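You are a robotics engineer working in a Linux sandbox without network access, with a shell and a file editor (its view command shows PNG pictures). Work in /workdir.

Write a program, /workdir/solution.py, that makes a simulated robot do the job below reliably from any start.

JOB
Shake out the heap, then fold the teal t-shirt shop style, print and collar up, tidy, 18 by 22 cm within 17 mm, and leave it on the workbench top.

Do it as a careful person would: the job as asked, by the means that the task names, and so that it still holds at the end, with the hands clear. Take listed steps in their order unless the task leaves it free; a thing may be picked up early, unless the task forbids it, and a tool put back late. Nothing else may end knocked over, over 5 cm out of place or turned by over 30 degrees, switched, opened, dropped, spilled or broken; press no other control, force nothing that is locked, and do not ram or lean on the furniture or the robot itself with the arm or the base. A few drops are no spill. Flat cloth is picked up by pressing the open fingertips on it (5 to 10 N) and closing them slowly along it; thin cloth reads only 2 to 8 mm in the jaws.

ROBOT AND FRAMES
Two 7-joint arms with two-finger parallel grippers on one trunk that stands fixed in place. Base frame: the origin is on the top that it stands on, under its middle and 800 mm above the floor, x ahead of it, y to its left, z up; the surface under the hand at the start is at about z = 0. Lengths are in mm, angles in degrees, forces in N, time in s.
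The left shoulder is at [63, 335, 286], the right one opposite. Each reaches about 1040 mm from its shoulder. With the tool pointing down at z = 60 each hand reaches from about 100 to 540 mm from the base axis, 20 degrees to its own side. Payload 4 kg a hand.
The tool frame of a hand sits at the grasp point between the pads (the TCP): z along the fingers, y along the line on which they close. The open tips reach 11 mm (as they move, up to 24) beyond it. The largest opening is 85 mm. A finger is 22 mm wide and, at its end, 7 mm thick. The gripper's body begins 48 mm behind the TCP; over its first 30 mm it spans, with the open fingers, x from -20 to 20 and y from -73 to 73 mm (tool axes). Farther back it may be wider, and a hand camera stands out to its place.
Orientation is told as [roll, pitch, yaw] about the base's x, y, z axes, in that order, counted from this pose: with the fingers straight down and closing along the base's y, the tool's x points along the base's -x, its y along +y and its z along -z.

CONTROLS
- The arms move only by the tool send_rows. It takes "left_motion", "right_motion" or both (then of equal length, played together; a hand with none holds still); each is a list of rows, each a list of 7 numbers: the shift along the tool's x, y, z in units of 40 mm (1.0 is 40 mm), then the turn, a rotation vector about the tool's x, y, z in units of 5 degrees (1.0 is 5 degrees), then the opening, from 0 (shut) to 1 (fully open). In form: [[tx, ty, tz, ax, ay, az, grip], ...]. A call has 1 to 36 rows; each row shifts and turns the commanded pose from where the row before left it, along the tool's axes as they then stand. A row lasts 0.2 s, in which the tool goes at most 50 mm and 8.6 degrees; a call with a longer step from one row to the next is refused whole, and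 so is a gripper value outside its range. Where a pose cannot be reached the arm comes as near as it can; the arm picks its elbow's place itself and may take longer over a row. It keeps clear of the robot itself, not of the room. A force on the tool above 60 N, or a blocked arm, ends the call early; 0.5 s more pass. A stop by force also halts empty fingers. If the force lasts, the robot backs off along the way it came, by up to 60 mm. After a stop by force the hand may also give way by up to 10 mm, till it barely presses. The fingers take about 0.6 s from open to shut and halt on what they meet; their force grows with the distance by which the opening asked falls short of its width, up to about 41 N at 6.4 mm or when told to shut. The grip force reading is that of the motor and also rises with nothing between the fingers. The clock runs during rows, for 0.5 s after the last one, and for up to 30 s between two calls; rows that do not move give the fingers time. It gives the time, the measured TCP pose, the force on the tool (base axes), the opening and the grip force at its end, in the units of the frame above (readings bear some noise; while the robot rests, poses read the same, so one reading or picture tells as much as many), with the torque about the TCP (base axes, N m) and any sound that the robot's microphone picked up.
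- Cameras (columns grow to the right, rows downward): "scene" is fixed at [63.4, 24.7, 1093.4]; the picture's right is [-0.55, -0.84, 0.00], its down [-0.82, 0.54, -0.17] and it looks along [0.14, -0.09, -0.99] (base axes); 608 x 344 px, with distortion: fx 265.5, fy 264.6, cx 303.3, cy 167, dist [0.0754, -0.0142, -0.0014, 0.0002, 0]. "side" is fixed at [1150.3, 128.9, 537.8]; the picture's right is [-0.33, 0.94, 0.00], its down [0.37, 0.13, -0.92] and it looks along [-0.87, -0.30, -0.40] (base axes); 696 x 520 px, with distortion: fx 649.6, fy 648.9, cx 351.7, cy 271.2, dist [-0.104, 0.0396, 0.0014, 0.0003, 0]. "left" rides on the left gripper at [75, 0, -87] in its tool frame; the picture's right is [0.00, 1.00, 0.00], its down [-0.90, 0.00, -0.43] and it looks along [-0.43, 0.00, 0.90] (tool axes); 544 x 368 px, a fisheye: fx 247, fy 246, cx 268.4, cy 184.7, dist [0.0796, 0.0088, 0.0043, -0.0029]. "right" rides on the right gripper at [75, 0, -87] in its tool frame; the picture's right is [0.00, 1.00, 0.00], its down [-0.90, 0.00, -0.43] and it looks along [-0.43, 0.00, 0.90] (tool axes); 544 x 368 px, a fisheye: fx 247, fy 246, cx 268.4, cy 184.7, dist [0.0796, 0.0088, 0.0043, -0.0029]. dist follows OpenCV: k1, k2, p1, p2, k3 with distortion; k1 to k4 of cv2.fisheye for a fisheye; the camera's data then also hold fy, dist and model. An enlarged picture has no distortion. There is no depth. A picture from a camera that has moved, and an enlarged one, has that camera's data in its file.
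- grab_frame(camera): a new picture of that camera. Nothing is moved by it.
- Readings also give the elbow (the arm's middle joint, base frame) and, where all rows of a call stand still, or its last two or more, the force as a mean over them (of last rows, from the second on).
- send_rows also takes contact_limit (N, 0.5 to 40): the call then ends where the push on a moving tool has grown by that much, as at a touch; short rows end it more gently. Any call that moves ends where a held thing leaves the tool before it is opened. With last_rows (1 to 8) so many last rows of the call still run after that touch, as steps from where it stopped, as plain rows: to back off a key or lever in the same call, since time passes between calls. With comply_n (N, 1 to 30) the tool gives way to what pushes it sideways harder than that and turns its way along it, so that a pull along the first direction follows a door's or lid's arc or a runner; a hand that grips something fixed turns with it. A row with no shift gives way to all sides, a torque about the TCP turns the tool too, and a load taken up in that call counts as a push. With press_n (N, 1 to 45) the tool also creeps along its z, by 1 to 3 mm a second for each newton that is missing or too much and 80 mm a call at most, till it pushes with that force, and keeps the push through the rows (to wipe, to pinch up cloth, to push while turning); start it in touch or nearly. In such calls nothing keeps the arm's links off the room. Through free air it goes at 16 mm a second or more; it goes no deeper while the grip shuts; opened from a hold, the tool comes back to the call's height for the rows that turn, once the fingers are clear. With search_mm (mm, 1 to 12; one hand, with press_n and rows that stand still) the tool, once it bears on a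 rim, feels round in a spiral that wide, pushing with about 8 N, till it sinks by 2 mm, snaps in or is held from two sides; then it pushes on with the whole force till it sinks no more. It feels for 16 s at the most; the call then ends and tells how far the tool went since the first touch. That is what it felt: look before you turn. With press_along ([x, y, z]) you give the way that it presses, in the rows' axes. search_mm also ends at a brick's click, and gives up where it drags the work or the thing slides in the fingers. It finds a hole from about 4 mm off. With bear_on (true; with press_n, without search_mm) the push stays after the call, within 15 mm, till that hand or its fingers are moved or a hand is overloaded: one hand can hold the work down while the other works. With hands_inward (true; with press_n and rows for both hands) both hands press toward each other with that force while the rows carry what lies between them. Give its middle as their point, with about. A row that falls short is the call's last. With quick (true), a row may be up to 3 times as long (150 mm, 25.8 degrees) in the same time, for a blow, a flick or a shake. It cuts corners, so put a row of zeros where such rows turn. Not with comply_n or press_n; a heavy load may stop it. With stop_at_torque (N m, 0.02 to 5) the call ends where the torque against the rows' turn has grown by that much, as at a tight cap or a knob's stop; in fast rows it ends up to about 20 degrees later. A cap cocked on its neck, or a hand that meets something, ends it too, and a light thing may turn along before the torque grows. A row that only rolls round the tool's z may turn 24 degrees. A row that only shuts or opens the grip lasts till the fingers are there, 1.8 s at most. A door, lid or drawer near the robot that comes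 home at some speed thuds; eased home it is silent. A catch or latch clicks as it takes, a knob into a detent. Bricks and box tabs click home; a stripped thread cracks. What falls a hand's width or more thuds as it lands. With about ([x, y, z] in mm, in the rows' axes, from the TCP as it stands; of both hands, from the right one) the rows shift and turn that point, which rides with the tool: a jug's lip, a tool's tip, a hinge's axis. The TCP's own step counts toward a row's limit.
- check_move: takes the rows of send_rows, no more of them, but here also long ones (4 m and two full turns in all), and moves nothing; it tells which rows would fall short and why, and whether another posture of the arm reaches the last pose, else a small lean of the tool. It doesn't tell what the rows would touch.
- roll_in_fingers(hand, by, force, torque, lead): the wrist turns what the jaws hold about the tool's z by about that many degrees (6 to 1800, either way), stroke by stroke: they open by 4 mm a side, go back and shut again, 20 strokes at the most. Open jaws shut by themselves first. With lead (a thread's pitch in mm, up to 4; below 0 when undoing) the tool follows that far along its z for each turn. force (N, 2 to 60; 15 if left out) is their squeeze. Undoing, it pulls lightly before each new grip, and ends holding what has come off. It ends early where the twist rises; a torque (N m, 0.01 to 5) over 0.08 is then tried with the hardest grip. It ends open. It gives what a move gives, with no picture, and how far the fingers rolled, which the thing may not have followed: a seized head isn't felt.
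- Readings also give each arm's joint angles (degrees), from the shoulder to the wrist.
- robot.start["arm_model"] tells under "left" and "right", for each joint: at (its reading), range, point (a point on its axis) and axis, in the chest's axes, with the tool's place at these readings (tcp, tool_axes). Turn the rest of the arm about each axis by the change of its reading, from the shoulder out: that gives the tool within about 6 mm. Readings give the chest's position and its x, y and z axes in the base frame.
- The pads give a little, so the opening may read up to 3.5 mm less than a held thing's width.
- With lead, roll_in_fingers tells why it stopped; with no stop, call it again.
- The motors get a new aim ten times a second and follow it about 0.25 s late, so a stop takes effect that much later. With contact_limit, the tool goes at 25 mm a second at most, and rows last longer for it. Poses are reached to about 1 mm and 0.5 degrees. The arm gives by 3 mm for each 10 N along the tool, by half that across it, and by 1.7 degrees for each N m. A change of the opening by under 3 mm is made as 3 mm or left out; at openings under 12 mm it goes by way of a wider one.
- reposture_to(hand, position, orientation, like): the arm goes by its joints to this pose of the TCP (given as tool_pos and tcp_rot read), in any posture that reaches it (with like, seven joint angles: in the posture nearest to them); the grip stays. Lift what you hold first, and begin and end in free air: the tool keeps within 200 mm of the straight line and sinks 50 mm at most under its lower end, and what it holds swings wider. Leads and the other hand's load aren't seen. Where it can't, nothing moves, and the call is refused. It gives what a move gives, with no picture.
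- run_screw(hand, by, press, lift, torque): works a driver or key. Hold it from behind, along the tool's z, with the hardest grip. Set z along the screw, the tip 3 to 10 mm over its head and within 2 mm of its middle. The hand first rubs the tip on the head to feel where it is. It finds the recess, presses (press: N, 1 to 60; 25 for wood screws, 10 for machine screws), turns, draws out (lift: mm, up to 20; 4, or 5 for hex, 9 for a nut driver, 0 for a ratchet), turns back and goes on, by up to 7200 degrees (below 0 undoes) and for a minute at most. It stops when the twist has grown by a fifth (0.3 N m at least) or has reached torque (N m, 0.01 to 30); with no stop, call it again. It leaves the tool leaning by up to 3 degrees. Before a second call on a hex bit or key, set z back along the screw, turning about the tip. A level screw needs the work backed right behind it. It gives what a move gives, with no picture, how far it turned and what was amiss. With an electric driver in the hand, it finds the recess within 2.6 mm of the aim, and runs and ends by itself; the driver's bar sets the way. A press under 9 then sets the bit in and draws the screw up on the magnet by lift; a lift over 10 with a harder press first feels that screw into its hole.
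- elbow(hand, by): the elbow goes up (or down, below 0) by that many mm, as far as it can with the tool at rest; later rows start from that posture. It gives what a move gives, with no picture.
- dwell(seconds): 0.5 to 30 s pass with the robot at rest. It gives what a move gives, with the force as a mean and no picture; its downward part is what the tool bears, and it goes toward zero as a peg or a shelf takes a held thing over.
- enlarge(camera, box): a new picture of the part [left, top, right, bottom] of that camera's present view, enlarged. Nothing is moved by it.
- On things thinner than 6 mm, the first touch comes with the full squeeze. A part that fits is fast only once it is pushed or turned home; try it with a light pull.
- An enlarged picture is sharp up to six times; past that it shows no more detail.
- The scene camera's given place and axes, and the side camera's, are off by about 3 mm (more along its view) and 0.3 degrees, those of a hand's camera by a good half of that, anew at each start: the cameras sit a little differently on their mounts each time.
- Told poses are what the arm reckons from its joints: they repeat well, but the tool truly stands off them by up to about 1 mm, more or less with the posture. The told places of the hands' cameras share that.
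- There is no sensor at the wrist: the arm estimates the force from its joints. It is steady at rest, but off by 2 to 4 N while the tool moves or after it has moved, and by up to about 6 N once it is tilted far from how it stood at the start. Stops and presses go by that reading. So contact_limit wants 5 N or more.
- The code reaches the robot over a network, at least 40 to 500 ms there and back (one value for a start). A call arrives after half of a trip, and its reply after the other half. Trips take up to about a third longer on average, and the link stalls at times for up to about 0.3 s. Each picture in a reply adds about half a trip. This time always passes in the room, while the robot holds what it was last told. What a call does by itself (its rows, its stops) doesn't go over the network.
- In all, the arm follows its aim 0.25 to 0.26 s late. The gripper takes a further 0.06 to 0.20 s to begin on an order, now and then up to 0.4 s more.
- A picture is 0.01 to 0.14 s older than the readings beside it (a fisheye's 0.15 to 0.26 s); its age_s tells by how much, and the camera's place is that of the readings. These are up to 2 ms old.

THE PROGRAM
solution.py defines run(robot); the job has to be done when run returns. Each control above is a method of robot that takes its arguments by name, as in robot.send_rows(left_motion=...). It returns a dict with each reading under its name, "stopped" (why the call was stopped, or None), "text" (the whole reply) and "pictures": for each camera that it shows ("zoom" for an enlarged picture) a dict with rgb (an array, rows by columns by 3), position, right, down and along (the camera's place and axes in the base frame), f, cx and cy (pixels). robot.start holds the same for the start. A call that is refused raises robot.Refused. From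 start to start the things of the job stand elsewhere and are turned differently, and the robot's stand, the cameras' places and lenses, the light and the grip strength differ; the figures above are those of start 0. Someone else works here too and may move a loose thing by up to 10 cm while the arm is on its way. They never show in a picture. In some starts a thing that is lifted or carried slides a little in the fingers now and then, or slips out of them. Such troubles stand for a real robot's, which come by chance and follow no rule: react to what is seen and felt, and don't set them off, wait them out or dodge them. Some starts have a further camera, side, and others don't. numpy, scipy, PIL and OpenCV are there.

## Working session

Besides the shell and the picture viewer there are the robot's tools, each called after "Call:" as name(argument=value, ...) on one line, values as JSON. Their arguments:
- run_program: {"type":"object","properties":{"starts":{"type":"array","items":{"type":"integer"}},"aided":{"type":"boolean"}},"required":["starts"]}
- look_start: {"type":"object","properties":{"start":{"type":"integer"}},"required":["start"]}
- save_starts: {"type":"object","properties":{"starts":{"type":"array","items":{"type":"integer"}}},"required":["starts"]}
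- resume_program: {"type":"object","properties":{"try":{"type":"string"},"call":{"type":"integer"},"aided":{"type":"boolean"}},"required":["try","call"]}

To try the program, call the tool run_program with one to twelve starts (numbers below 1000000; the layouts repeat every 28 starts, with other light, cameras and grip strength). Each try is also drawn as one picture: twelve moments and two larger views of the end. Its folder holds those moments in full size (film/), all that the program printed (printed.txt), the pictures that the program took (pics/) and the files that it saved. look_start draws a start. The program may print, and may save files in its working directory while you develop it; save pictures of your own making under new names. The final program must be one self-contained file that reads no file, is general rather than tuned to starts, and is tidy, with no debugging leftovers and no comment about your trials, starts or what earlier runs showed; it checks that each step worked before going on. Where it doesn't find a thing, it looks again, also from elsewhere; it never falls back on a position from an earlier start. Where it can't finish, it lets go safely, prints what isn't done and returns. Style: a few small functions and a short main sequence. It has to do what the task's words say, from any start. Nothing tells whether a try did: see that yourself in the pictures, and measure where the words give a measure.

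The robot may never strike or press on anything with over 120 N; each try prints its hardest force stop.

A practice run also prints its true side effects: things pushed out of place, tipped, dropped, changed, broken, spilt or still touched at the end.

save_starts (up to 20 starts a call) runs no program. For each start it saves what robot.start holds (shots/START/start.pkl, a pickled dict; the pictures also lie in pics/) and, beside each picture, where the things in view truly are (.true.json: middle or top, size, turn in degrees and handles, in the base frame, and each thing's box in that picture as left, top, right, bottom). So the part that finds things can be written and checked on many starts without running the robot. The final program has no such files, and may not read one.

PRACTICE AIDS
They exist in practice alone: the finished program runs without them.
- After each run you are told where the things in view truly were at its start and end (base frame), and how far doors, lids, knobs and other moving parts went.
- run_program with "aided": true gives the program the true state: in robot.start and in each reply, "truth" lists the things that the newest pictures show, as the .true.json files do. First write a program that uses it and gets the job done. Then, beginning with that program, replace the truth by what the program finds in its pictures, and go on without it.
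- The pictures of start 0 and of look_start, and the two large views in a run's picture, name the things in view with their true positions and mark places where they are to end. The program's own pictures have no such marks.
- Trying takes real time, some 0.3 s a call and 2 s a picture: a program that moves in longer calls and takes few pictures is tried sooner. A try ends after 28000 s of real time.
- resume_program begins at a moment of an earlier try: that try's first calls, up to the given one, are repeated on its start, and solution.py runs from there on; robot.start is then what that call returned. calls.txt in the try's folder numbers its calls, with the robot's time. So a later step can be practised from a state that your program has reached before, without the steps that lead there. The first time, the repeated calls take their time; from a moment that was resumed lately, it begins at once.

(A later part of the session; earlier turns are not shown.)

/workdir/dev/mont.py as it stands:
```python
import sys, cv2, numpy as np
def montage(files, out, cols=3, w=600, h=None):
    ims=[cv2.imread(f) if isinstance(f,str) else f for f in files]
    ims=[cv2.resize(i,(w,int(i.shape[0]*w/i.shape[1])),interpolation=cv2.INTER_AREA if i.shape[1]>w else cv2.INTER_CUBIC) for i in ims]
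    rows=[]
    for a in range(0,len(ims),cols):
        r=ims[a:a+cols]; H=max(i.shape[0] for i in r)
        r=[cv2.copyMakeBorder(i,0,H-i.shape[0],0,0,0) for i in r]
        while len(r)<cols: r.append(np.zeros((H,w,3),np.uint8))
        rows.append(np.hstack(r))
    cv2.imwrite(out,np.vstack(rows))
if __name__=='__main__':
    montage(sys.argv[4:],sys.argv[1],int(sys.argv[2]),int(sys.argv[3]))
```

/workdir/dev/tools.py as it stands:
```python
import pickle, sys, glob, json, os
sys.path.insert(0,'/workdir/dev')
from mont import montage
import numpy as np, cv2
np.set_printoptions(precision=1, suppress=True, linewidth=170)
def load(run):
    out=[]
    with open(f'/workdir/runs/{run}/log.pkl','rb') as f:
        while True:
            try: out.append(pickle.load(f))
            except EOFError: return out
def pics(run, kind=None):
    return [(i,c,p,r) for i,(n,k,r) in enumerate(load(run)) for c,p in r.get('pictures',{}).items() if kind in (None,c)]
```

View /workdir/v/a.png

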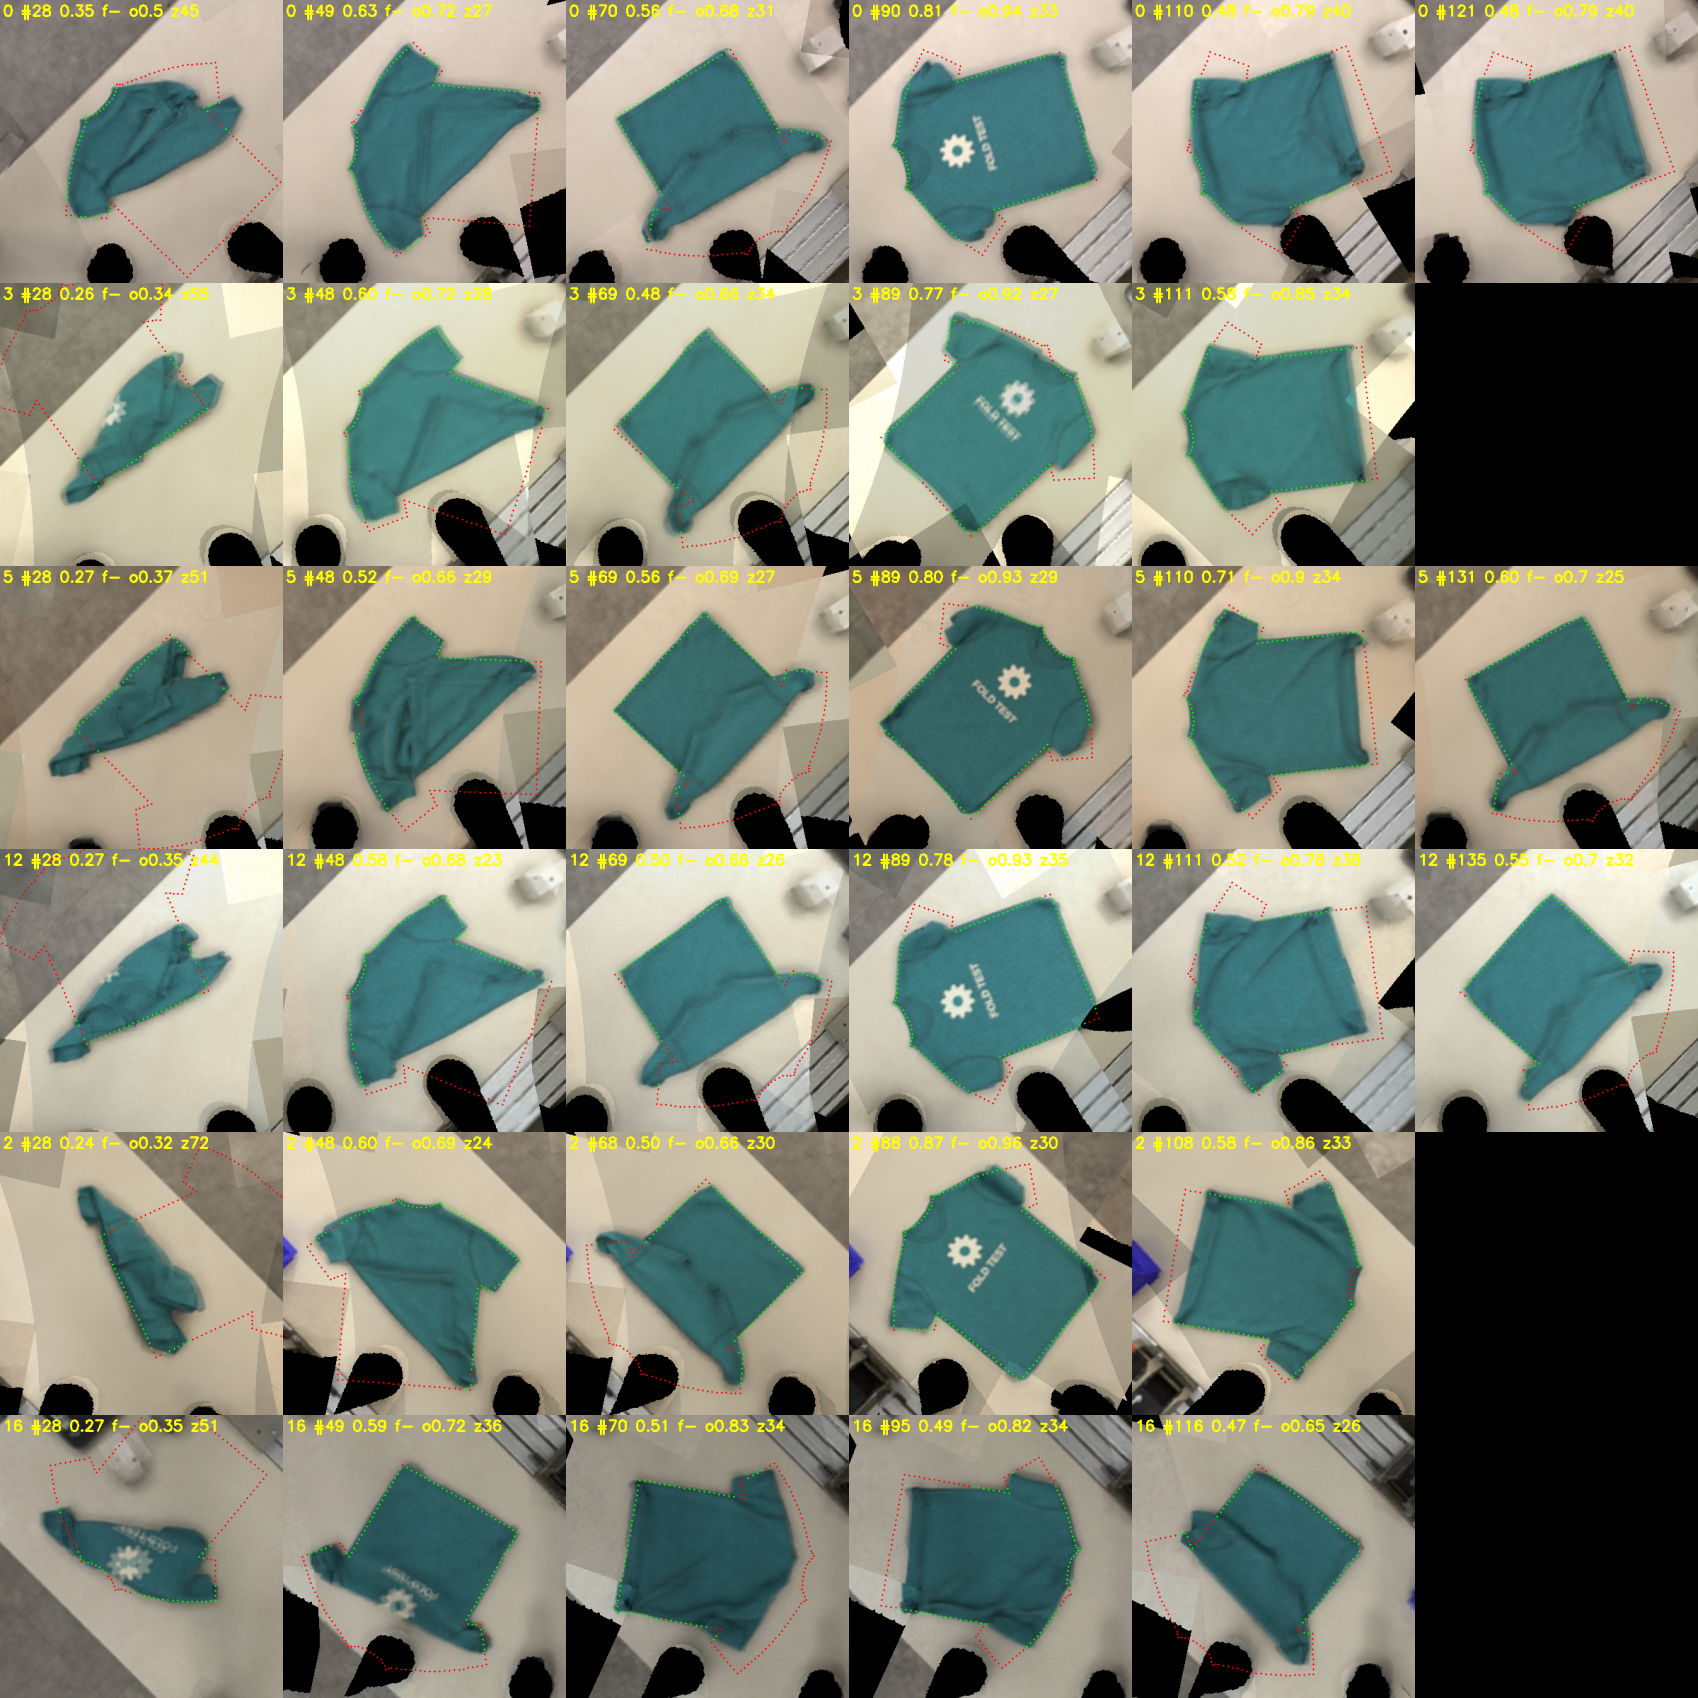

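```bash
cd /workdir; rm -f v/a.png; python3 dev/sights.py 6 011_start4:1:7 011_start7:1:7 011_start10:1:7 011_start11:1:7 011_start6:1:7 011_start9:1:7;  for s in 4 7 10 11 6 9; do echo == $s; grep 'NOTE\|REFUSED\|STOP=[^t]' runs/011_start$s/log.txt | grep -v ' grip \| option \|contact_limit\| area \|sleeve hand\|body 0.[0-4]' | cut -c1-150; done
```

```text
== 4
NOTE #28 t=89.0 spread cost 17 goal [440. -72. -45.]
NOTE #49 t=154.8 body 0.53 low [-243. -415.] high [210.  12.] folding [889, 215, 732]
NOTE #49 t=154.8 spread cost 21 goal [440. -72. -45.]
NOTE #70 t=214.9 body 0.67 low [-232. -425.] high [ 231. -123.] folding [232, 230, 932]
NOTE #70 t=214.9 chosen [224.   0.  22.]
NOTE #90 t=280.7 body 0.96 low [-195. -422.] high [241.   9.] folding [81, 76, 64]
NOTE #90 t=280.7 fold cost 96 from [[215.0, -107.0], [131.0, -396.0]] to [[-32.0, -107.0], [52.0, -396.0]]
NOTE #104 t=330.2 rect [300. 430.] made 1 low [-205. -422.] high [96.  8.] fill 0.79 print 0 frame [204. -10.  24.]
NOTE #104 t=330.2 fold cost 51 from [[-179.0, -105.0], [-124.0, -395.0]] to [[7.0, -105.0], [-47.0, -395.0]]
NOTE #119 t=378.8 rect [183. 435.] made 2 low [ -92. -422.] high [92. 13.] fill 0.90 print 0 frame [195. -17.  27.]
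NOTE #119 t=378.8 fold cost 152 from [[66.0, -31.0], [-58.0, -28.0]] to [[66.0, -417.0], [-58.0, -420.0]]
NOTE #139 t=430.9 rect [183. 221.] made 3 low [ -91. -208.] high [91. 13.] fill 0.91 print 7188 frame [ 302. -241.   28.]
NOTE #140 t=430.9 end
== 7
NOTE #28 t=101.7 spread cost 17 goal [440. -72. -45.]
NOTE #49 t=170.2 body 0.52 low [-242. -413.] high [210.  12.] folding [942, 194, 718]
NOTE #49 t=170.2 spread cost 21 goal [440. -72. -45.]
NOTE #70 t=234.4 body 0.72 low [-230. -422.] high [ 227. -118.] folding [207, 239, 875]
NOTE #70 t=234.4 chosen [ 440. -360. -142.]
NOTE #91 t=312.5 body 0.99 low [-201. -428.] high [243.  11.] folding [20, 213, 91]
NOTE #91 t=312.5 fold cost 16 from [[217.0, -103.0], [129.0, -391.0]] to [[-34.0, -103.0], [54.0, -391.0]]
REFUSED reposture_to left [360. -21. 452.] it found no way there; nothing moved
NOTE #107 t=358.3 rect [292. 431.] made 1 low [-200. -421.] high [92.  9.] fill 0.83 print 0 frame [ 465. -349.  221.]
NOTE #107 t=358.3 fold cost 26 from [[-167.0, -110.0], [-119.0, -397.0]] to [[-12.0, -110.0], [-60.0, -397.0]]
NOTE #122 t=406.6 rect [180. 434.] made 2 low [ -90. -421.] high [90. 13.] fill 0.94 print 0 frame [ 464. -347.  221.]
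NOTE #122 t=406.6 fold cost 111 from [[65.0, -26.0], [-62.0, -24.0]] to [[65.0, -422.0], [-62.0, -424.0]]
NOTE #133 t=459.8 rect [180. 434.] made 2 low [ -90. -421.] high [90. 13.] fill 0.94 print 0 frame [ 464. -347.  221.]
NOTE #133 t=459.8 fold cost 112 from [[63.0, -25.0], [-61.0, -25.0]] to [[63.0, -423.0], [-61.0, -423.0]]
NOTE #144 t=511.2 rect [180. 432.] made 2 low [ -90. -419.] high [90. 13.] fill 0.94 print 0 frame [ 462. -347.  221.]
NOTE #144 t=511.2 fold cost 71 from [[65.0, -25.0], [-61.0, -22.0]] to [[65.0, -423.0], [-61.0, -426.0]]
NOTE #155 t=564.1 rect [180. 434.] made 2 low [ -90. -421.] high [90. 13.] fill 0.94 print 0 frame [ 465. -347.  221.]
NOTE #155 t=564.1 fold cost 69 from [[65.0, -26.0], [-61.0, -25.0]] to [[65.0, -422.0], [-61.0, -423.0]]
NOTE #169 t=624.8 rect [181. 428.] made 2 low [ -91. -415.] high [91. 13.] fill 0.93 print 0 frame [ 460. -345.  221.]
NOTE #170 t=624.8 end
== 10
NOTE #28 t=87.7 spread cost 15 goal [440. -72. -45.]
NOTE #49 t=153.3 spread cost 25 goal [440. -72. -45.]
NOTE #70 t=213.5 body 0.69 low [-221. -420.] high [ 239. -116.] folding [215, 234, 933]
NOTE #70 t=213.5 chosen [224.   0.  22.]
NOTE #91 t=276.8 body 1.00 low [-199. -417.] high [194.   9.] folding [144, 49, 83]
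NOTE #91 t=276.8 fold cost 49 from [[162.0, -118.0], [131.0, -393.0]] to [[21.0, -118.0], [52.0, -393.0]]
NOTE #105 t=322.7 rect [290. 430.] made 1 low [-202. -419.] high [89. 10.] fill 0.82 print 0 frame [222.  -9.  21.]
NOTE #105 t=322.7 fold cost 55 from [[-176.0, -104.0], [-125.0, -402.0]] to [[-10.0, -104.0], [-61.0, -402.0]]
NOTE #120 t=367.1 rect [181. 431.] made 2 low [ -91. -418.] high [91. 13.] fill 0.92 print 0 frame [214. -14.  23.]
NOTE #120 t=367.1 fold cost 117 from [[71.0, -25.0], [-57.0, -26.0]] to [[71.0, -407.0], [-57.0, -406.0]]
#131 send_rows t=402.6 real=1367 left_motion=7 right_motion=7 STOP=stopped in row 7 (right hand): the arm was blocked (upper arm on something outside)
NOTE #142 t=422.2 rect [180. 206.] made 3 low [ -90. -193.] high [90. 13.] fill 0.87 print 308 frame [ 246. -263.   45.]
NOTE #143 t=422.2 end
== 11
NOTE #28 t=88.6 spread cost 21 goal [440. -72. -45.]
NOTE #49 t=156.1 body 0.50 low [-244. -416.] high [211.  11.] folding [916, 206, 703]
NOTE #49 t=156.1 spread cost 29 goal [440. -72. -45.]
NOTE #70 t=221.8 body 0.72 low [-234. -421.] high [ 232. -124.] folding [259, 283, 996]
NOTE #70 t=221.8 chosen [ 440. -360. -142.]
NOTE #91 t=299.7 body 0.99 low [-197. -424.] high [219.  11.] folding [29, 54, 63]
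NOTE #91 t=299.7 fold cost 19 from [[190.0, -105.0], [131.0, -393.0]] to [[-7.0, -105.0], [52.0, -393.0]]
NOTE #105 t=344.4 rect [285. 434.] made 1 low [-197. -424.] high [88. 10.] fill 0.81 print 0 frame [ 453. -357.  219.]
NOTE #105 t=344.4 fold cost 0 from [[-167.0, -103.0], [-125.0, -395.0]] to [[-19.0, -103.0], [-61.0, -395.0]]
NOTE #119 t=391.2 rect [178. 437.] made 2 low [ -89. -424.] high [89. 13.] fill 0.90 print 0 frame [ 456. -352.  219.]
NOTE #119 t=391.2 fold cost 99 from [[63.0, -28.0], [-59.0, -26.0]] to [[63.0, -404.0], [-59.0, -406.0]]
NOTE #133 t=451.2 rect [177. 431.] made 2 low [ -88. -418.] high [88. 13.] fill 0.90 print 0 frame [ 460. -341.  221.]
NOTE #133 t=451.2 fold cost 97 from [[71.0, -23.0], [-53.0, -42.0]] to [[71.0, -409.0], [-53.0, -390.0]]
NOTE #147 t=513.7 rect [177. 431.] made 2 low [ -89. -418.] high [89. 13.] fill 0.90 print 0 frame [ 459. -343.  221.]
NOTE #147 t=513.7 fold cost 60 from [[71.0, -23.0], [-52.0, -44.0]] to [[71.0, -409.0], [-52.0, -388.0]]
NOTE #158 t=568.3 rect [178. 430.] made 2 low [ -89. -417.] high [89. 13.] fill 0.91 print 0 frame [ 458. -342.  221.]
NOTE #158 t=568.3 fold cost 60 from [[70.0, -22.0], [-52.0, -43.0]] to [[70.0, -410.0], [-52.0, -389.0]]
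NOTE #169 t=621.6 rect [178. 430.] made 2 low [ -89. -417.] high [89. 13.] fill 0.90 print 0 frame [ 459. -343.  221.]
NOTE #170 t=621.6 end
== 6
NOTE #28 t=92.5 spread cost 147 goal [ 80. 432. 128.]
NOTE #48 t=144.7 body 0.72 low [-236. -420.] high [ 250. -113.] folding [6383, 2183, 2071]
NOTE #48 t=144.7 chosen [ 344. -144. -158.]
NOTE #71 t=213.5 body 0.77 low [-208. -421.] high [239.   9.] folding [96, 246, 34]
NOTE #71 t=213.5 chosen [ 296. -168. -165.]
NOTE #91 t=288.8 body 0.87 low [-218. -418.] high [182.   7.] folding [430, 117, 50]
NOTE #91 t=288.8 chosen [ 296. -168. -165.]
NOTE #110 t=361.4 body 0.85 low [-213. -419.] high [183.   7.] folding [511, 103, 53]
== 9
NOTE #29 t=83.5 spread cost 115 goal [ 80. 432. 128.]
NOTE #48 t=133.0 body 0.53 low [-248. -417.] high [203.   9.] folding [952, 4672, 3311]
NOTE #48 t=133.0 spread cost 145 goal [ 80. 432. 128.]
NOTE #68 t=184.9 body 0.72 low [-230. -422.] high [ 244. -125.] folding [5944, 2413, 1695]
NOTE #68 t=184.9 chosen [272. 288.   0.]
NOTE #87 t=261.6 body 0.83 low [-183. -420.] high [167.   9.] folding [290, 83, 87]
NOTE #87 t=261.6 chosen [272. 288.   0.]
NOTE #110 t=363.5 body 0.83 low [-196. -420.] high [174.  10.] folding [362, 89, 92]
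```

View /workdir/v/a.png

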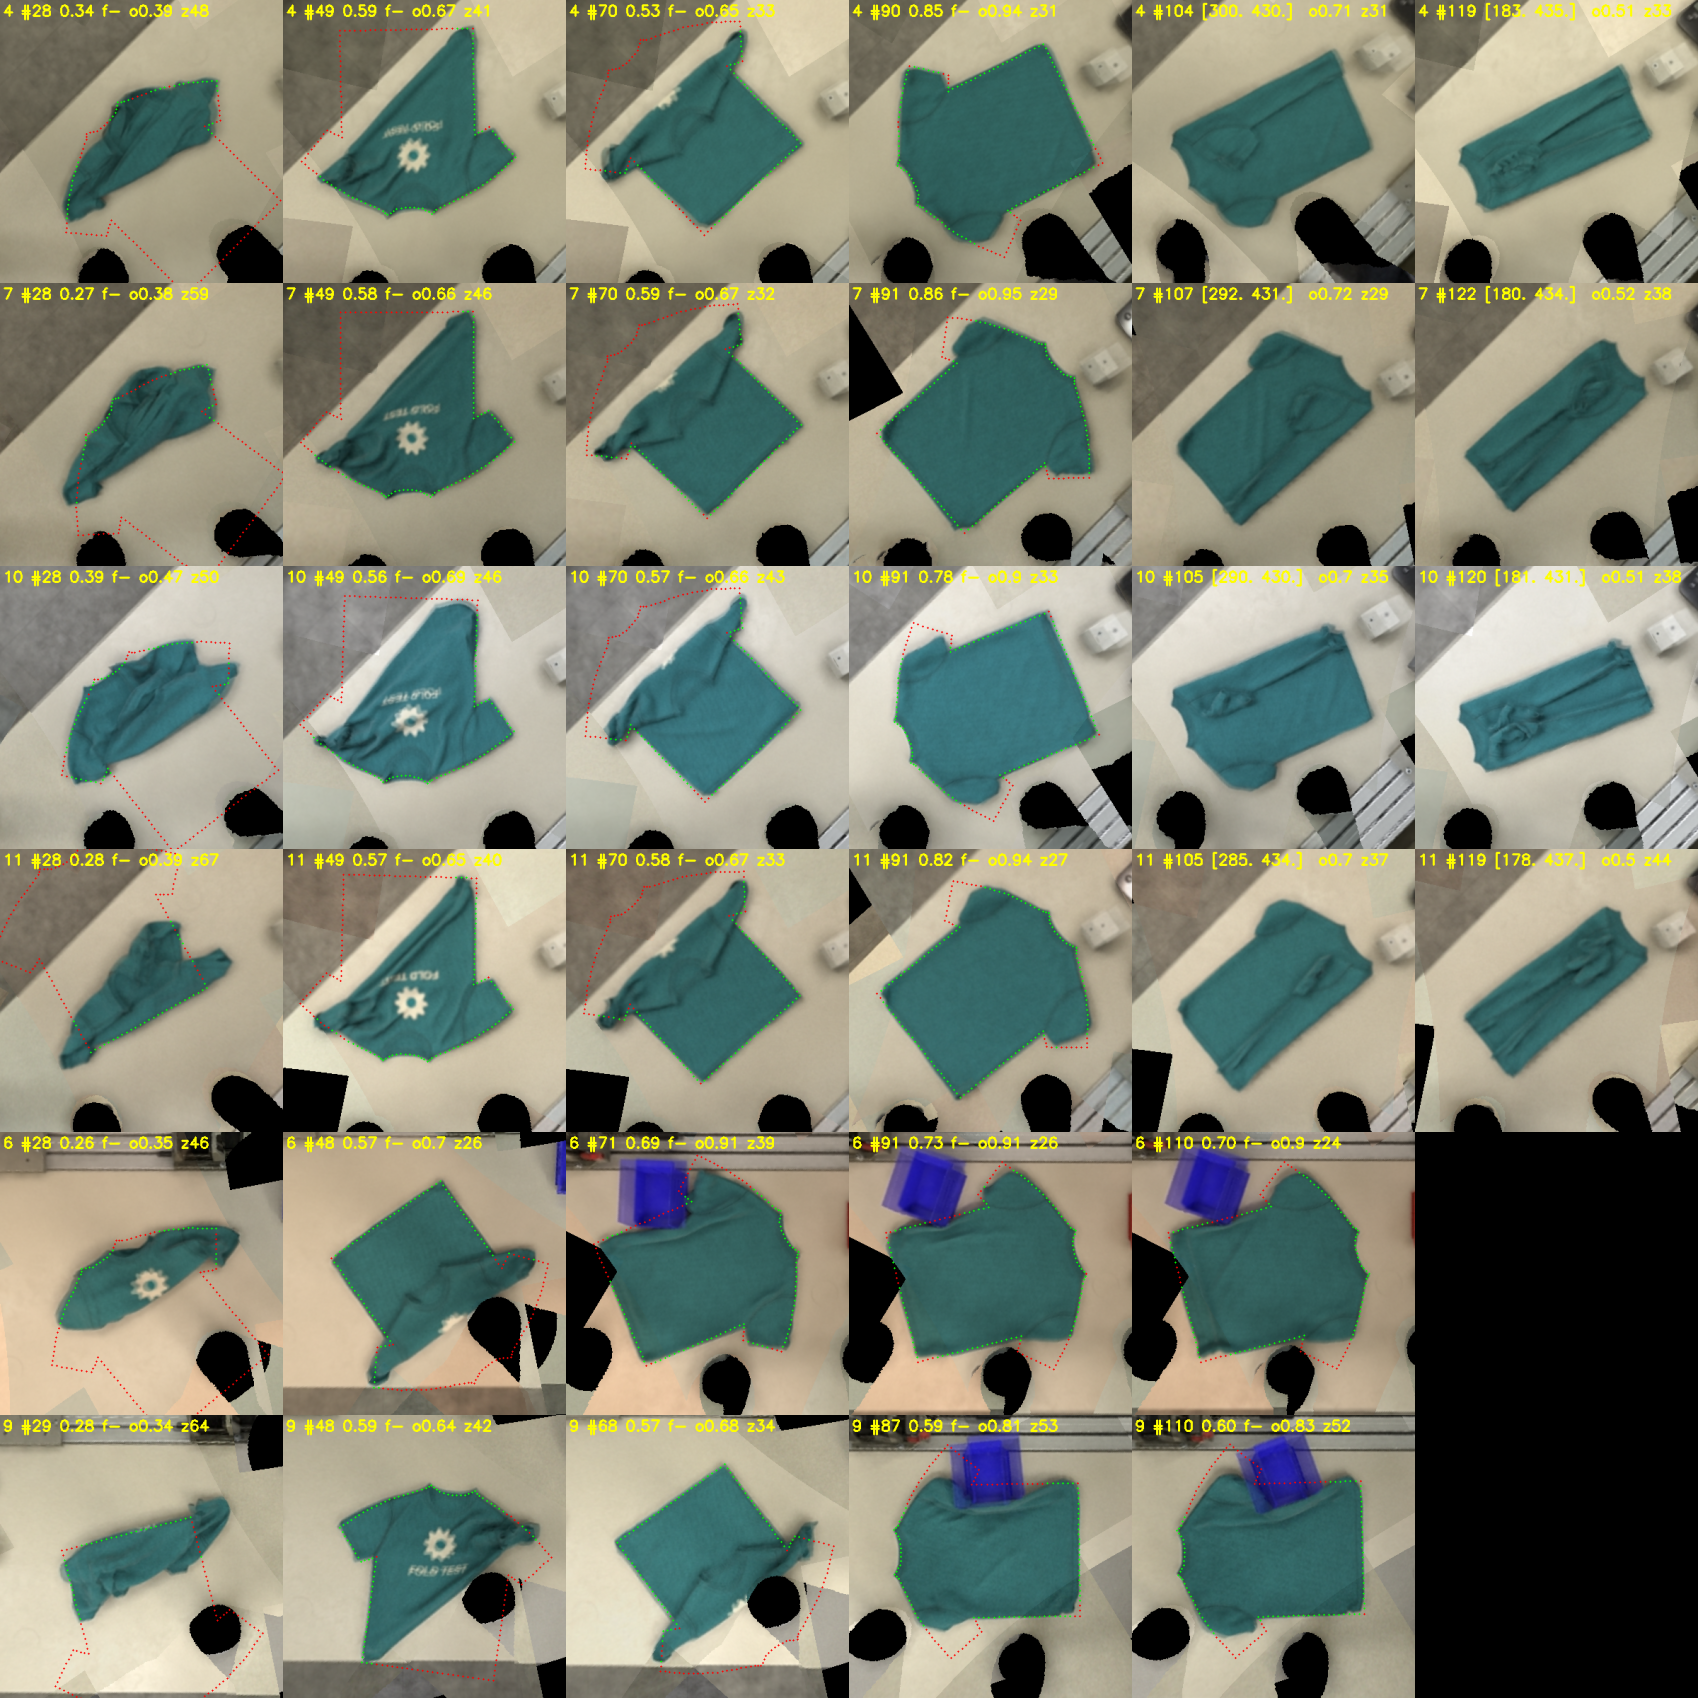

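```bash
cd /workdir; sed -n '/^NOTE #122 t=406.6 fold/,/^#131/p' runs/011_start7/log.txt | cut -c1-260 | head -40; echo; sed -n '/^NOTE #119 t=391.2 fold/,/^#128/p' runs/011_start11/log.txt | cut -c1-220 | head -40;  echo; sed -n '/^NOTE #120 t=367.1 fold/,/^#133/p' runs/011_start10/log.txt | cut -c1-220 | head -44
```

```text
NOTE #122 t=406.6 fold cost 111 from [[65.0, -26.0], [-62.0, -24.0]] to [[65.0, -422.0], [-62.0, -424.0]]
NOTE #122 t=406.6 grip left cost 76 swivel 20 lean 22.5
NOTE #122 t=406.6 grip right cost 147 swivel 0 lean 10.0
NOTE #122 t=406.6 grip left cost 76 swivel 20 lean 22.5
#123 reposture_to t=420.8 real=1263 hand=right position=[409, -389, 174] like=[-17, 13, 0, 121, 0, 42, -122]
     r p=[409.1, -389.4, 174.2] r=[0, -10, 41] F=[1.0, 0.5, -0.4] w=84.7 g=0.0 q=[-24, 13, -8, 120, -10, 42, -115]
#124 reposture_to t=430.2 real=1271 hand=left position=[516, -288, 171] like=[45, 63, 0, 32, 0, 72, -106]
     l p=[515.5, -288.2, 171.2] r=[7, -26, -121] F=[0.1, 0.0, 0.5] w=85.2 g=0.0 q=[42, 63, -9, 32, -16, 71, -103]
#125 send_rows t=431.6 real=1273 left_motion=7 right_motion=7
     l p=[516.2, -288.9, 137.9] r=[1, -23, -119] F=[0.2, 0.9, -0.4] w=43.9 g=0.0 q=[45, 79, -7, 2, -15, 92, -108]
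     r p=[407.7, -389.1, 132.9] r=[0, -10, 41] F=[-0.1, -0.2, 0.3] w=44.4 g=0.0 q=[-23, 18, -7, 124, -11, 33, -114]
     left hand out of reach, approached as far as the arm can: row 2 (row 2: joint 4 at its end (1 is at the shoulder); short by 5.0 mm and 1.0 degrees)
#126 send_rows t=434.1 real=1275 right_motion=5
     r p=[408.4, -388.8, 223.2] r=[0, -10, 41] F=[1.1, 0.3, -0.8] w=44.4 g=0.1 q=[-22, 8, -6, 115, -10, 51, -117]
#127 send_rows t=436.4 real=1277 left_motion=5
     l p=[513.8, -285.2, 220.0] r=[11, -27, -122] F=[-0.6, -0.9, -0.3] w=43.9 g=0.0 q=[42, 58, -8, 37, -17, 69, -102]
#128 reposture_to t=445.6 real=1287 hand=left position=[357, -14, 452] like=[36, 11, 0, 71, 0, 88, 64]
     l p=[357.1, -13.7, 452.3] r=[0, 22, 80] F=[-0.7, 0.6, 0.6] w=43.9 g=0.1 q=[24, 12, -15, 71, -16, 87, 60]
#129 reposture_to t=458.4 real=1296 hand=right position=[357, -366, 452] like=[-25, 5, 0, 78, 0, 108, 125]
     r p=[357.2, -365.7, 452.3] r=[0, 22, -80] F=[1.2, 0.4, -1.5] w=44.4 g=0.0 q=[-38, 6, -15, 78, -17, 108, 119]
#130 send_rows t=459.8 real=1297 left_motion=1 right_motion=1
     l p=[357.1, -14.1, 452.0] r=[0, 21, 80] F=[-0.2, -0.2, 0.2] w=84.7 g=0.1 q=[25, 12, -15, 70, -15, 87, 60]
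     r p=[357.3, -365.8, 452.2] r=[0, 22, -80] F=[1.0, 0.0, -1.9] w=85.2 g=0.2 q=[-38, 6, -15, 78, -17, 108, 120]
#131 grab_frame t=None real=1299 camera=scene

NOTE #119 t=391.2 fold cost 99 from [[63.0, -28.0], [-59.0, -26.0]] to [[63.0, -404.0], [-59.0, -406.0]]
NOTE #119 t=391.2 grip left cost 77 swivel 20 lean 25.0
NOTE #119 t=391.2 grip right cost 134 swivel 10 lean 10.0
NOTE #119 t=391.2 grip left cost 78 swivel 20 lean 25.0
#120 reposture_to t=405.2 real=1272 hand=right position=[404, -388, 174] like=[-18, 13, 0, 120, 0, 43, -113]
     r p=[403.9, -388.0, 173.2] r=[0, -10, 50] F=[-0.1, 0.0, 2.0] w=85.1 g=0.1 q=[-24, 14, -7, 120, -11, 43, -106]
#121 reposture_to t=414.5 real=1279 hand=left position=[506, -294, 171] like=[44, 63, 0, 34, 0, 71, -104]
     l p=[507.0, -294.0, 170.8] r=[8, -28, -123] F=[-1.8, -1.6, 1.5] w=85.1 g=0.2 q=[41, 64, -14, 33, -14, 70, -102]
#122 send_rows t=416.9 real=1283 left_motion=7 right_motion=7
     l p=[508.3, -296.6, 39.8] r=[0, -25, -120] F=[-0.6, -1.8, 0.9] w=44.0 g=0.1 q=[45, 80, 0, 17, -24, 77, -101]
     r p=[404.0, -388.7, 46.2] r=[-1, -10, 50] F=[-1.3, 0.3, 11.0] w=44.5 g=0.6 q=[-26, 32, -10, 129, -13, 15, -101]
#123 send_rows t=418.7 real=1294 left_motion=7 contact_limit=6 STOP=stopped in row 5 (left hand): the force on the tool changed by as much as was asked; the commanded p
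     l p=[507.6, -297.0, 28.2] r=[0, -25, -120] F=[-0.9, -1.7, 3.8] w=44.0 g=0.2 q=[45, 81, -1, 16, -24, 77, -100]
#124 send_rows t=419.9 real=1301 right_motion=8 contact_limit=6 STOP=stopped in row 2 (right hand): the force on the tool changed by as much as was asked; the commanded 
     r p=[404.1, -388.9, 46.1] r=[-1, -10, 50] F=[-0.1, 0.8, 0.7] w=44.0 g=0.2 q=[-25, 31, -10, 130, -13, 15, -101]
#125 send_rows t=422.5 real=1320 left_motion=9 right_motion=9
     l p=[490.0, -286.1, 30.3] r=[0, -25, -120] F=[-0.2, -2.2, 2.9] w=4.8 g=5.4 q=[45, 75, -2, 32, -25, 69, -97]
     r p=[388.3, -374.8, 47.0] r=[-1, -10, 50] F=[-1.4, 0.2, 0.1] w=0.0 g=23.2 q=[-24, 30, -11, 133, -14, 13, -101]
#126 send_rows t=424.6 real=1337 right_motion=7
     r p=[387.2, -375.2, 223.5] r=[-1, -10, 50] F=[-1.2, 0.8, 1.1] w=43.5 g=0.0 q=[-21, 6, -5, 119, -10, 51, -108]
#127 send_rows t=427.4 real=1349 left_motion=8
     l p=[489.0, -284.2, 220.7] r=[5, -27, -122] F=[-1.5, -1.1, 1.4] w=44.0 g=0.0 q=[44, 60, -2, 30, -24, 79, -102]
#128 reposture_to t=437.4 real=1357 hand=left position=[365, 60, 451] like=[20, 5, 0, 82, 0, 88, 80]

NOTE #120 t=367.1 fold cost 117 from [[71.0, -25.0], [-57.0, -26.0]] to [[71.0, -407.0], [-57.0, -406.0]]
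NOTE #120 t=367.1 grip left cost 35 swivel 0 lean 20.0
NOTE #120 t=367.1 grip right cost 53 swivel 0 lean 5.0
NOTE #120 t=367.1 grip left cost 38 swivel 0 lean 5.0
#121 reposture_to t=375.7 real=1210 hand=left position=[283, 11, 174] like=[51, 21, 0, 108, 0, 53, -74]
     l p=[282.8, 10.7, 174.1] r=[0, -5, -158] F=[0.5, -2.3, 0.7] w=85.2 g=0.1 q=[49, 21, -2, 108, -5, 52, -71]
#122 reposture_to t=381.0 real=1216 hand=right position=[161, -40, 174] like=[75, 9, 0, 125, 0, 43, 128]
     r p=[160.8, -40.5, 174.3] r=[0, -5, 22] F=[-0.5, -0.3, 0.7] w=84.9 g=0.1 q=[73, 9, -2, 126, 6, 43, 123]
#123 send_rows t=383.0 real=1220 left_motion=6 right_motion=6
     l p=[282.6, 11.4, 41.5] r=[-1, -5, -158] F=[0.6, -0.6, 2.8] w=44.1 g=0.2 q=[49, 36, -3, 115, -6, 31, -69]
     r p=[161.5, -40.5, 41.7] r=[0, -5, 23] F=[-1.0, 0.3, 0.8] w=44.1 g=0.1 q=[76, 29, 2, 135, 13, 13, 115]
#124 send_rows t=384.9 real=1232 left_motion=7 contact_limit=6 STOP=stopped in row 6 (left hand): the force on the tool changed by as much as was asked; the commanded p
     l p=[283.3, 11.0, 26.6] r=[0, -5, -158] F=[0.6, 0.0, 4.4] w=44.1 g=0.0 q=[48, 38, -3, 116, -6, 27, -68]
#125 send_rows t=386.6 real=1243 right_motion=7 contact_limit=6 STOP=stopped in row 5 (right hand): the force on the tool changed by as much as was asked; the commanded 
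     r p=[161.3, -40.0, 26.4] r=[0, -5, 22] F=[-0.4, -0.8, 2.9] w=44.1 g=0.4 q=[77, 32, 3, 136, 14, 10, 114]
#126 send_rows t=389.0 real=1262 left_motion=9 right_motion=9
     l p=[292.0, -9.7, 29.3] r=[0, -5, -158] F=[-2.3, 0.9, 4.1] w=2.1 g=24.9 q=[50, 39, -3, 112, -6, 30, -69]
     r p=[169.4, -59.4, 28.7] r=[0, -5, 22] F=[-1.7, 3.1, 6.6] w=6.3 g=5.4 q=[75, 31, 4, 139, 16, 7, 115]
#127 send_rows t=391.4 real=1283 left_motion=8 right_motion=8
     l p=[337.9, -96.8, 162.5] r=[2, -28, -158] F=[-1.5, -0.5, 0.3] w=2.1 g=24.8 q=[31, 43, -19, 80, -15, 68, -62]
     r p=[213.7, -155.5, 164.7] r=[8, 3, 20] F=[-1.0, 0.1, 2.0] w=3.6 g=24.5 q=[27, 3, -11, 135, -11, 42, 170]
#128 send_rows t=396.3 real=1330 left_motion=5 right_motion=5
     l p=[352.5, -138.0, 184.8] r=[36, -22, -165] F=[-1.2, -1.5, -0.1] w=2.1 g=25.0 q=[14, 37, -37, 105, -34, 26, -35]
     r p=[237.2, -211.7, 186.8] r=[26, 11, 14] F=[-0.4, 0.4, 0.6] w=3.3 g=24.6 q=[-58, 49, -97, 130, 25, 57, 137]
#129 elbow t=397.9 real=1341 hand=left by=200
     l p=[351.8, -138.1, 184.3] r=[36, -22, -165] F=[-1.1, -1.4, 0.4] w=2.1 g=24.6 q=[24, 33, -21, 106, -50, 33, -22]
     left hand out of reach, approached as far as the arm can: row 1
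#130 elbow t=400.1 real=1354 hand=right by=200
     r p=[237.3, -211.8, 186.5] r=[26, 11, 14] F=[0.1, -0.5, 1.9] w=3.3 g=25.0 q=[-58, 27, -76, 130, -1, 52, 174]
     right hand out of reach, approached as far as the arm can: row 1
#131 send_rows t=402.6 real=1367 left_motion=7 right_motion=7 STOP=stopped in row 7 (right hand): the arm was blocked (upper arm on something outside); the commanded p
     l p=[402.5, -266.7, 176.4] r=[7, -18, -159] F=[-0.9, -1.3, 2.3] w=2.1 g=24.1 q=[53, 59, 4, 38, -23, 83, -70]
     r p=[280.5, -332.1, 172.1] r=[27, 13, -18] F=[-0.8, -1.1, 1.2] w=3.3 g=24.8 q=[-89, 42, -83, 129, 16, 53, 154]
     the right upper arm leant on something, up to 58 N | hardest press of base, trunk or arm so far: 56 N | stops so far: 1
#132 send_rows t=404.0 real=1376 left_motion=4
     l p=[403.5, -266.1, 221.9] r=[7, -18, -159] F=[0.3, -0.4, 2.2] w=44.1 g=0.0 q=[52, 58, 4, 31, -23, 90, -73]
     the right upper arm leant on something, up to 17 N | hardest press of base, trunk or arm so far: 56 N | stops so far: 1
#133 reposture_to t=408.6 real=1403 hand=left position=[273, 76, 354] like=[50, 7, 0, 91, 0, 87, 0]
```

```bash
cd /workdir && rm -f v/a.png; python3 dev/close.py 4 200 011_start4:-1:-100 011_start10:-1:-100 011_start4:-2:-200:1.25 011_start11:6:-200:1.25 2>&1 | tail -3; cat dev/tools.py
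```

```text
import pickle, sys, glob, json, os
sys.path.insert(0,'/workdir/dev')
from mont import montage
import numpy as np, cv2
np.set_printoptions(precision=1, suppress=True, linewidth=170)
def load(run):
    out=[]
    with open(f'/workdir/runs/{run}/log.pkl','rb') as f:
        while True:
            try: out.append(pickle.load(f))
            except EOFError: return out
def pics(run, kind=None):
    return [(i,c,p,r) for i,(n,k,r) in enumerate(load(run)) for c,p in r.get('pictures',{}).items() if kind in (None,c)]
```

View /workdir/v/a.png

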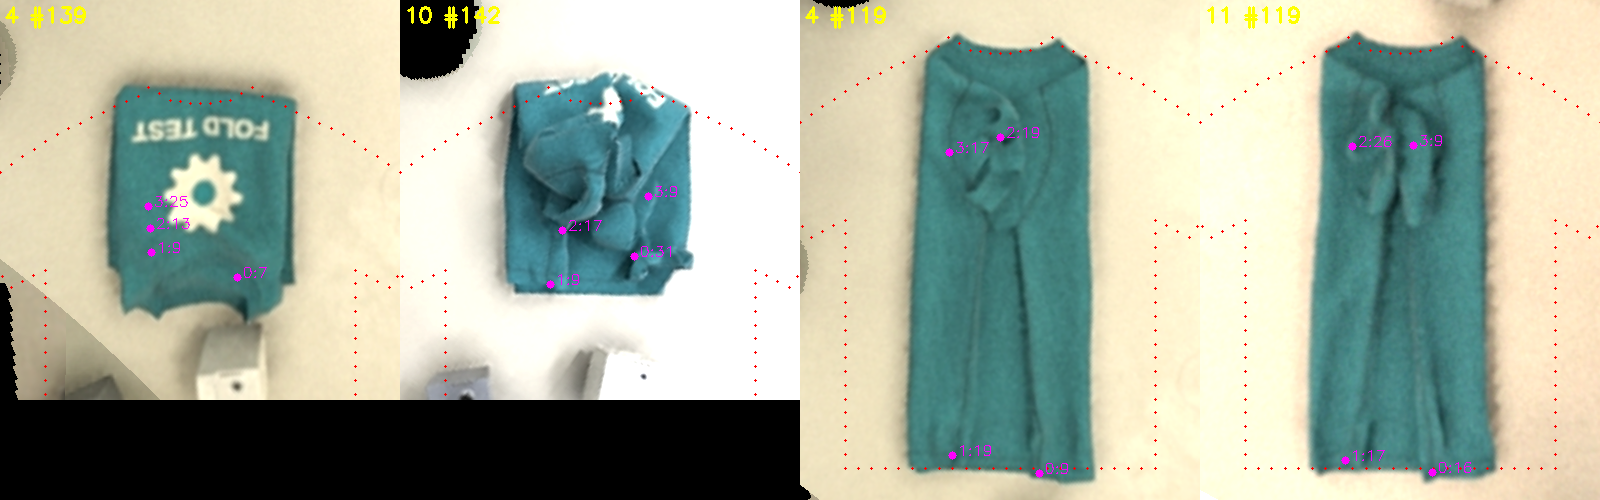

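```bash
cd /workdir && python3 - <<'E'
import pickle,numpy as np
s=pickle.load(open('shots/4/start.pkl','rb'))
for h in ('left','right'): print(h,s['arm_model'][h]['range'],np.round(s['arm_model'][h]['axis'],2).tolist())
E
sed -n '/^NOTE #119 t=378.8 fold/,/^#134/p' runs/011_start4/log.txt | cut -c1-200 | grep -v STOP | tail -28; echo; sed -n '/^#61/,/^#66/p' runs/011_start16/log.txt | cut -c1-250
```

```text
left [[-175.0, 175.0], [-126.0, 126.0], [-175.0, 175.0], [2.0, 145.0], [-175.0, 175.0], [-117.0, 117.0], [-175.0, 175.0]] [[0.0, 0.0, -1.0], [0.01, 1.0, 0.0], [0.38, -0.0, 0.92], [0.57, 0.79, -0.23], [0.71, -0.61, -0.34], [0.65, 0.76, 0.0], [0.0, -0.0, -1.0]]
right [[-175.0, 175.0], [-126.0, 126.0], [-175.0, 175.0], [2.0, 145.0], [-175.0, 175.0], [-117.0, 117.0], [-175.0, 175.0]] [[0.0, 0.0, 1.0], [0.66, 0.75, 0.0], [-0.47, 0.42, -0.78], [-0.52, 0.58, 0.63], [-0.7, -0.71, 0.07], [-0.71, 0.7, 0.0], [-0.0, -0.0, 1.0]]
#126 send_rows t=403.3 real=1288 left_motion=9 right_motion=9
     l p=[321.7, -93.0, 151.3] r=[-24, -29, -147] F=[-0.3, 0.3, 0.1] w=2.8 g=24.2 q=[38, 57, -17, 58, -10, 95, -76]
     r p=[199.8, -148.8, 156.9] r=[14, 7, 26] F=[-1.0, 1.3, 0.6] w=3.1 g=23.9 q=[-8, 11, -45, 134, -10, 43, 175]
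#127 send_rows t=405.8 real=1312 left_motion=9 right_motion=9
     l p=[347.5, -150.1, 181.3] r=[27, -26, -160] F=[1.3, 0.2, 0.7] w=2.8 g=23.4 q=[21, 37, -31, 98, -26, 35, -51]
     r p=[237.6, -228.6, 185.8] r=[25, 11, 11] F=[-3.0, 0.2, 0.4] w=3.1 g=23.4 q=[-64, 27, -79, 131, 1, 52, 172]
#128 elbow t=407.7 real=1324 hand=left by=200
     l p=[347.1, -149.9, 180.9] r=[27, -26, -160] F=[0.5, 1.6, 0.8] w=2.8 g=23.5 q=[39, 33, -4, 99, -49, 44, -33]
     left hand out of reach, approached as far as the arm can: row 1
#129 elbow t=408.8 real=1330 hand=right by=200
     r p=[237.4, -228.3, 185.8] r=[25, 11, 11] F=[-2.4, -0.7, 1.8] w=3.1 g=24.2 q=[-64, 26, -77, 131, -1, 52, 175]
     right hand out of reach, approached as far as the arm can: row 1
#130 send_rows t=411.2 real=1346 left_motion=8 right_motion=8
     l p=[411.5, -286.1, 150.8] r=[16, -16, -156] F=[0.8, 1.9, 0.1] w=2.8 g=23.4 q=[56, 54, 11, 55, -32, 63, -65]
     r p=[297.7, -360.9, 151.3] r=[20, 10, -28] F=[-1.5, 1.0, 1.7] w=3.1 g=23.8 q=[-87, 37, -78, 130, 19, 46, 147]
     the right upper arm leant on something, up to 44 N | hardest press of base, trunk or arm so far: 39 N
#131 elbow t=413.1 real=1357 hand=right by=200
     r p=[297.6, -360.6, 151.4] r=[20, 10, -28] F=[-3.2, -1.1, 0.1] w=3.1 g=24.1 q=[-79, 24, -59, 131, -1, 44, 172]
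     right hand out of reach, approached as far as the arm can: row 1 | hardest press of base, trunk or arm so far: 39 N
#132 send_rows t=415.9 real=1377 left_motion=7 right_motion=7
     l p=[443.4, -351.5, 45.4] r=[16, -13, -155] F=[-0.3, 1.1, 3.2] w=2.8 g=23.5 q=[58, 72, 13, 32, -31, 65, -71]
     r p=[329.7, -424.8, 45.5] r=[13, 6, -43] F=[-2.5, 2.7, 2.9] w=3.1 g=24.1 q=[-62, 37, -38, 133, 24, 20, 144]
     hardest press of base, trunk or arm so far: 39 N
#133 send_rows t=418.4 real=1391 left_motion=9 right_motion=9
     l p=[454.7, -374.8, 178.6] r=[26, -12, -156] F=[0.6, 0.3, -0.4] w=35.6 g=0.0 q=[58, 62, 12, 35, -31, 63, -71]
     r p=[344.3, -450.9, 180.6] r=[12, 6, -46] F=[-1.4, 0.1, 1.1] w=36.4 g=0.0 q=[-81, 22, -57, 119, 6, 50, 154]
     hardest press of base, trunk or arm so far: 39 N
#134 reposture_to t=425.8 real=1397 hand=left position=[322, -30, 452] like=[41, 9, 0, 74, 0, 86, 59]

#61 send_rows t=205.2 real=742 left_motion=9 right_motion=9
     l p=[483.0, 453.5, 164.9] r=[0, 0, -147] F=[-0.6, 0.5, 0.0] w=36.0 g=0.1 q=[-22, 27, -8, 100, 5, 53, -21]
     r p=[224.7, 473.5, 164.1] r=[-13, -30, 128] F=[-0.9, -0.6, 1.1] w=36.4 g=0.0 q=[74, 60, 6, 43, -27, 51, -116]
#62 reposture_to t=216.2 real=751 hand=right position=[435, -70, 451] like=[16, 22, 0, 60, 0, 104, 104] STOP=stopped (right hand): the arm was blocked (forearm on something outside); the commanded pose is now 
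     r p=[432.2, -53.5, 445.5] r=[-2, 30, -62] F=[1.6, -0.3, -0.7] w=36.4 g=0.2 q=[8, 24, -18, 59, -23, 101, 90]
     the right forearm leant on something, up to 33 N | stops so far: 1 | stopped (right hand): the arm was blocked (forearm on something outside); the commanded pose is now the measured one
#63 reposture_to t=224.7 real=759 hand=left position=[390, 216, 453] like=[10, 11, 0, 69, 0, 108, 130]
     l p=[390.6, 215.8, 453.4] r=[0, 13, 40] F=[-0.1, 1.3, -0.7] w=36.0 g=0.1 q=[4, 12, -8, 68, -9, 108, 126]
     stops so far: 1
#64 send_rows t=226.2 real=760 left_motion=1 right_motion=1 STOP=stopped in row 1 (right hand): the arm was blocked (forearm on something outside); the commanded pos
     l p=[389.7, 216.2, 453.2] r=[0, 13, 40] F=[-0.9, 0.7, 1.1] w=84.8 g=0.1 q=[4, 11, -8, 69, -9, 108, 126]
     r p=[426.1, -56.7, 445.7] r=[-1, 30, -59] F=[0.0, -0.5, 1.3] w=84.8 g=0.1 q=[8, 24, -18, 60, -22, 102, 93]
     the right forearm leant on something, up to 38 N | hardest press of base, trunk or arm so far: 37 N | stops so far: 2
#65 reposture_to t=228.2 real=762 hand=left position=[379, 313, 452] like=[-14, 9, 0, 75, 0, 109, 127]
     l p=[379.2, 313.3, 452.6] r=[0, 22, 67] F=[-1.1, -0.1, 0.2] w=84.8 g=0.2 q=[-16, 8, -3, 75, -18, 109, 122]
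     the right forearm leant on something, up to 7 N | hardest press of base, trunk or arm so far: 37 N | stops so far: 2
#66 reposture_to t=230.6 real=765 hand=right position=[362, -23, 452] like=[31, 11, 0, 72, 0, 92, 76]
```

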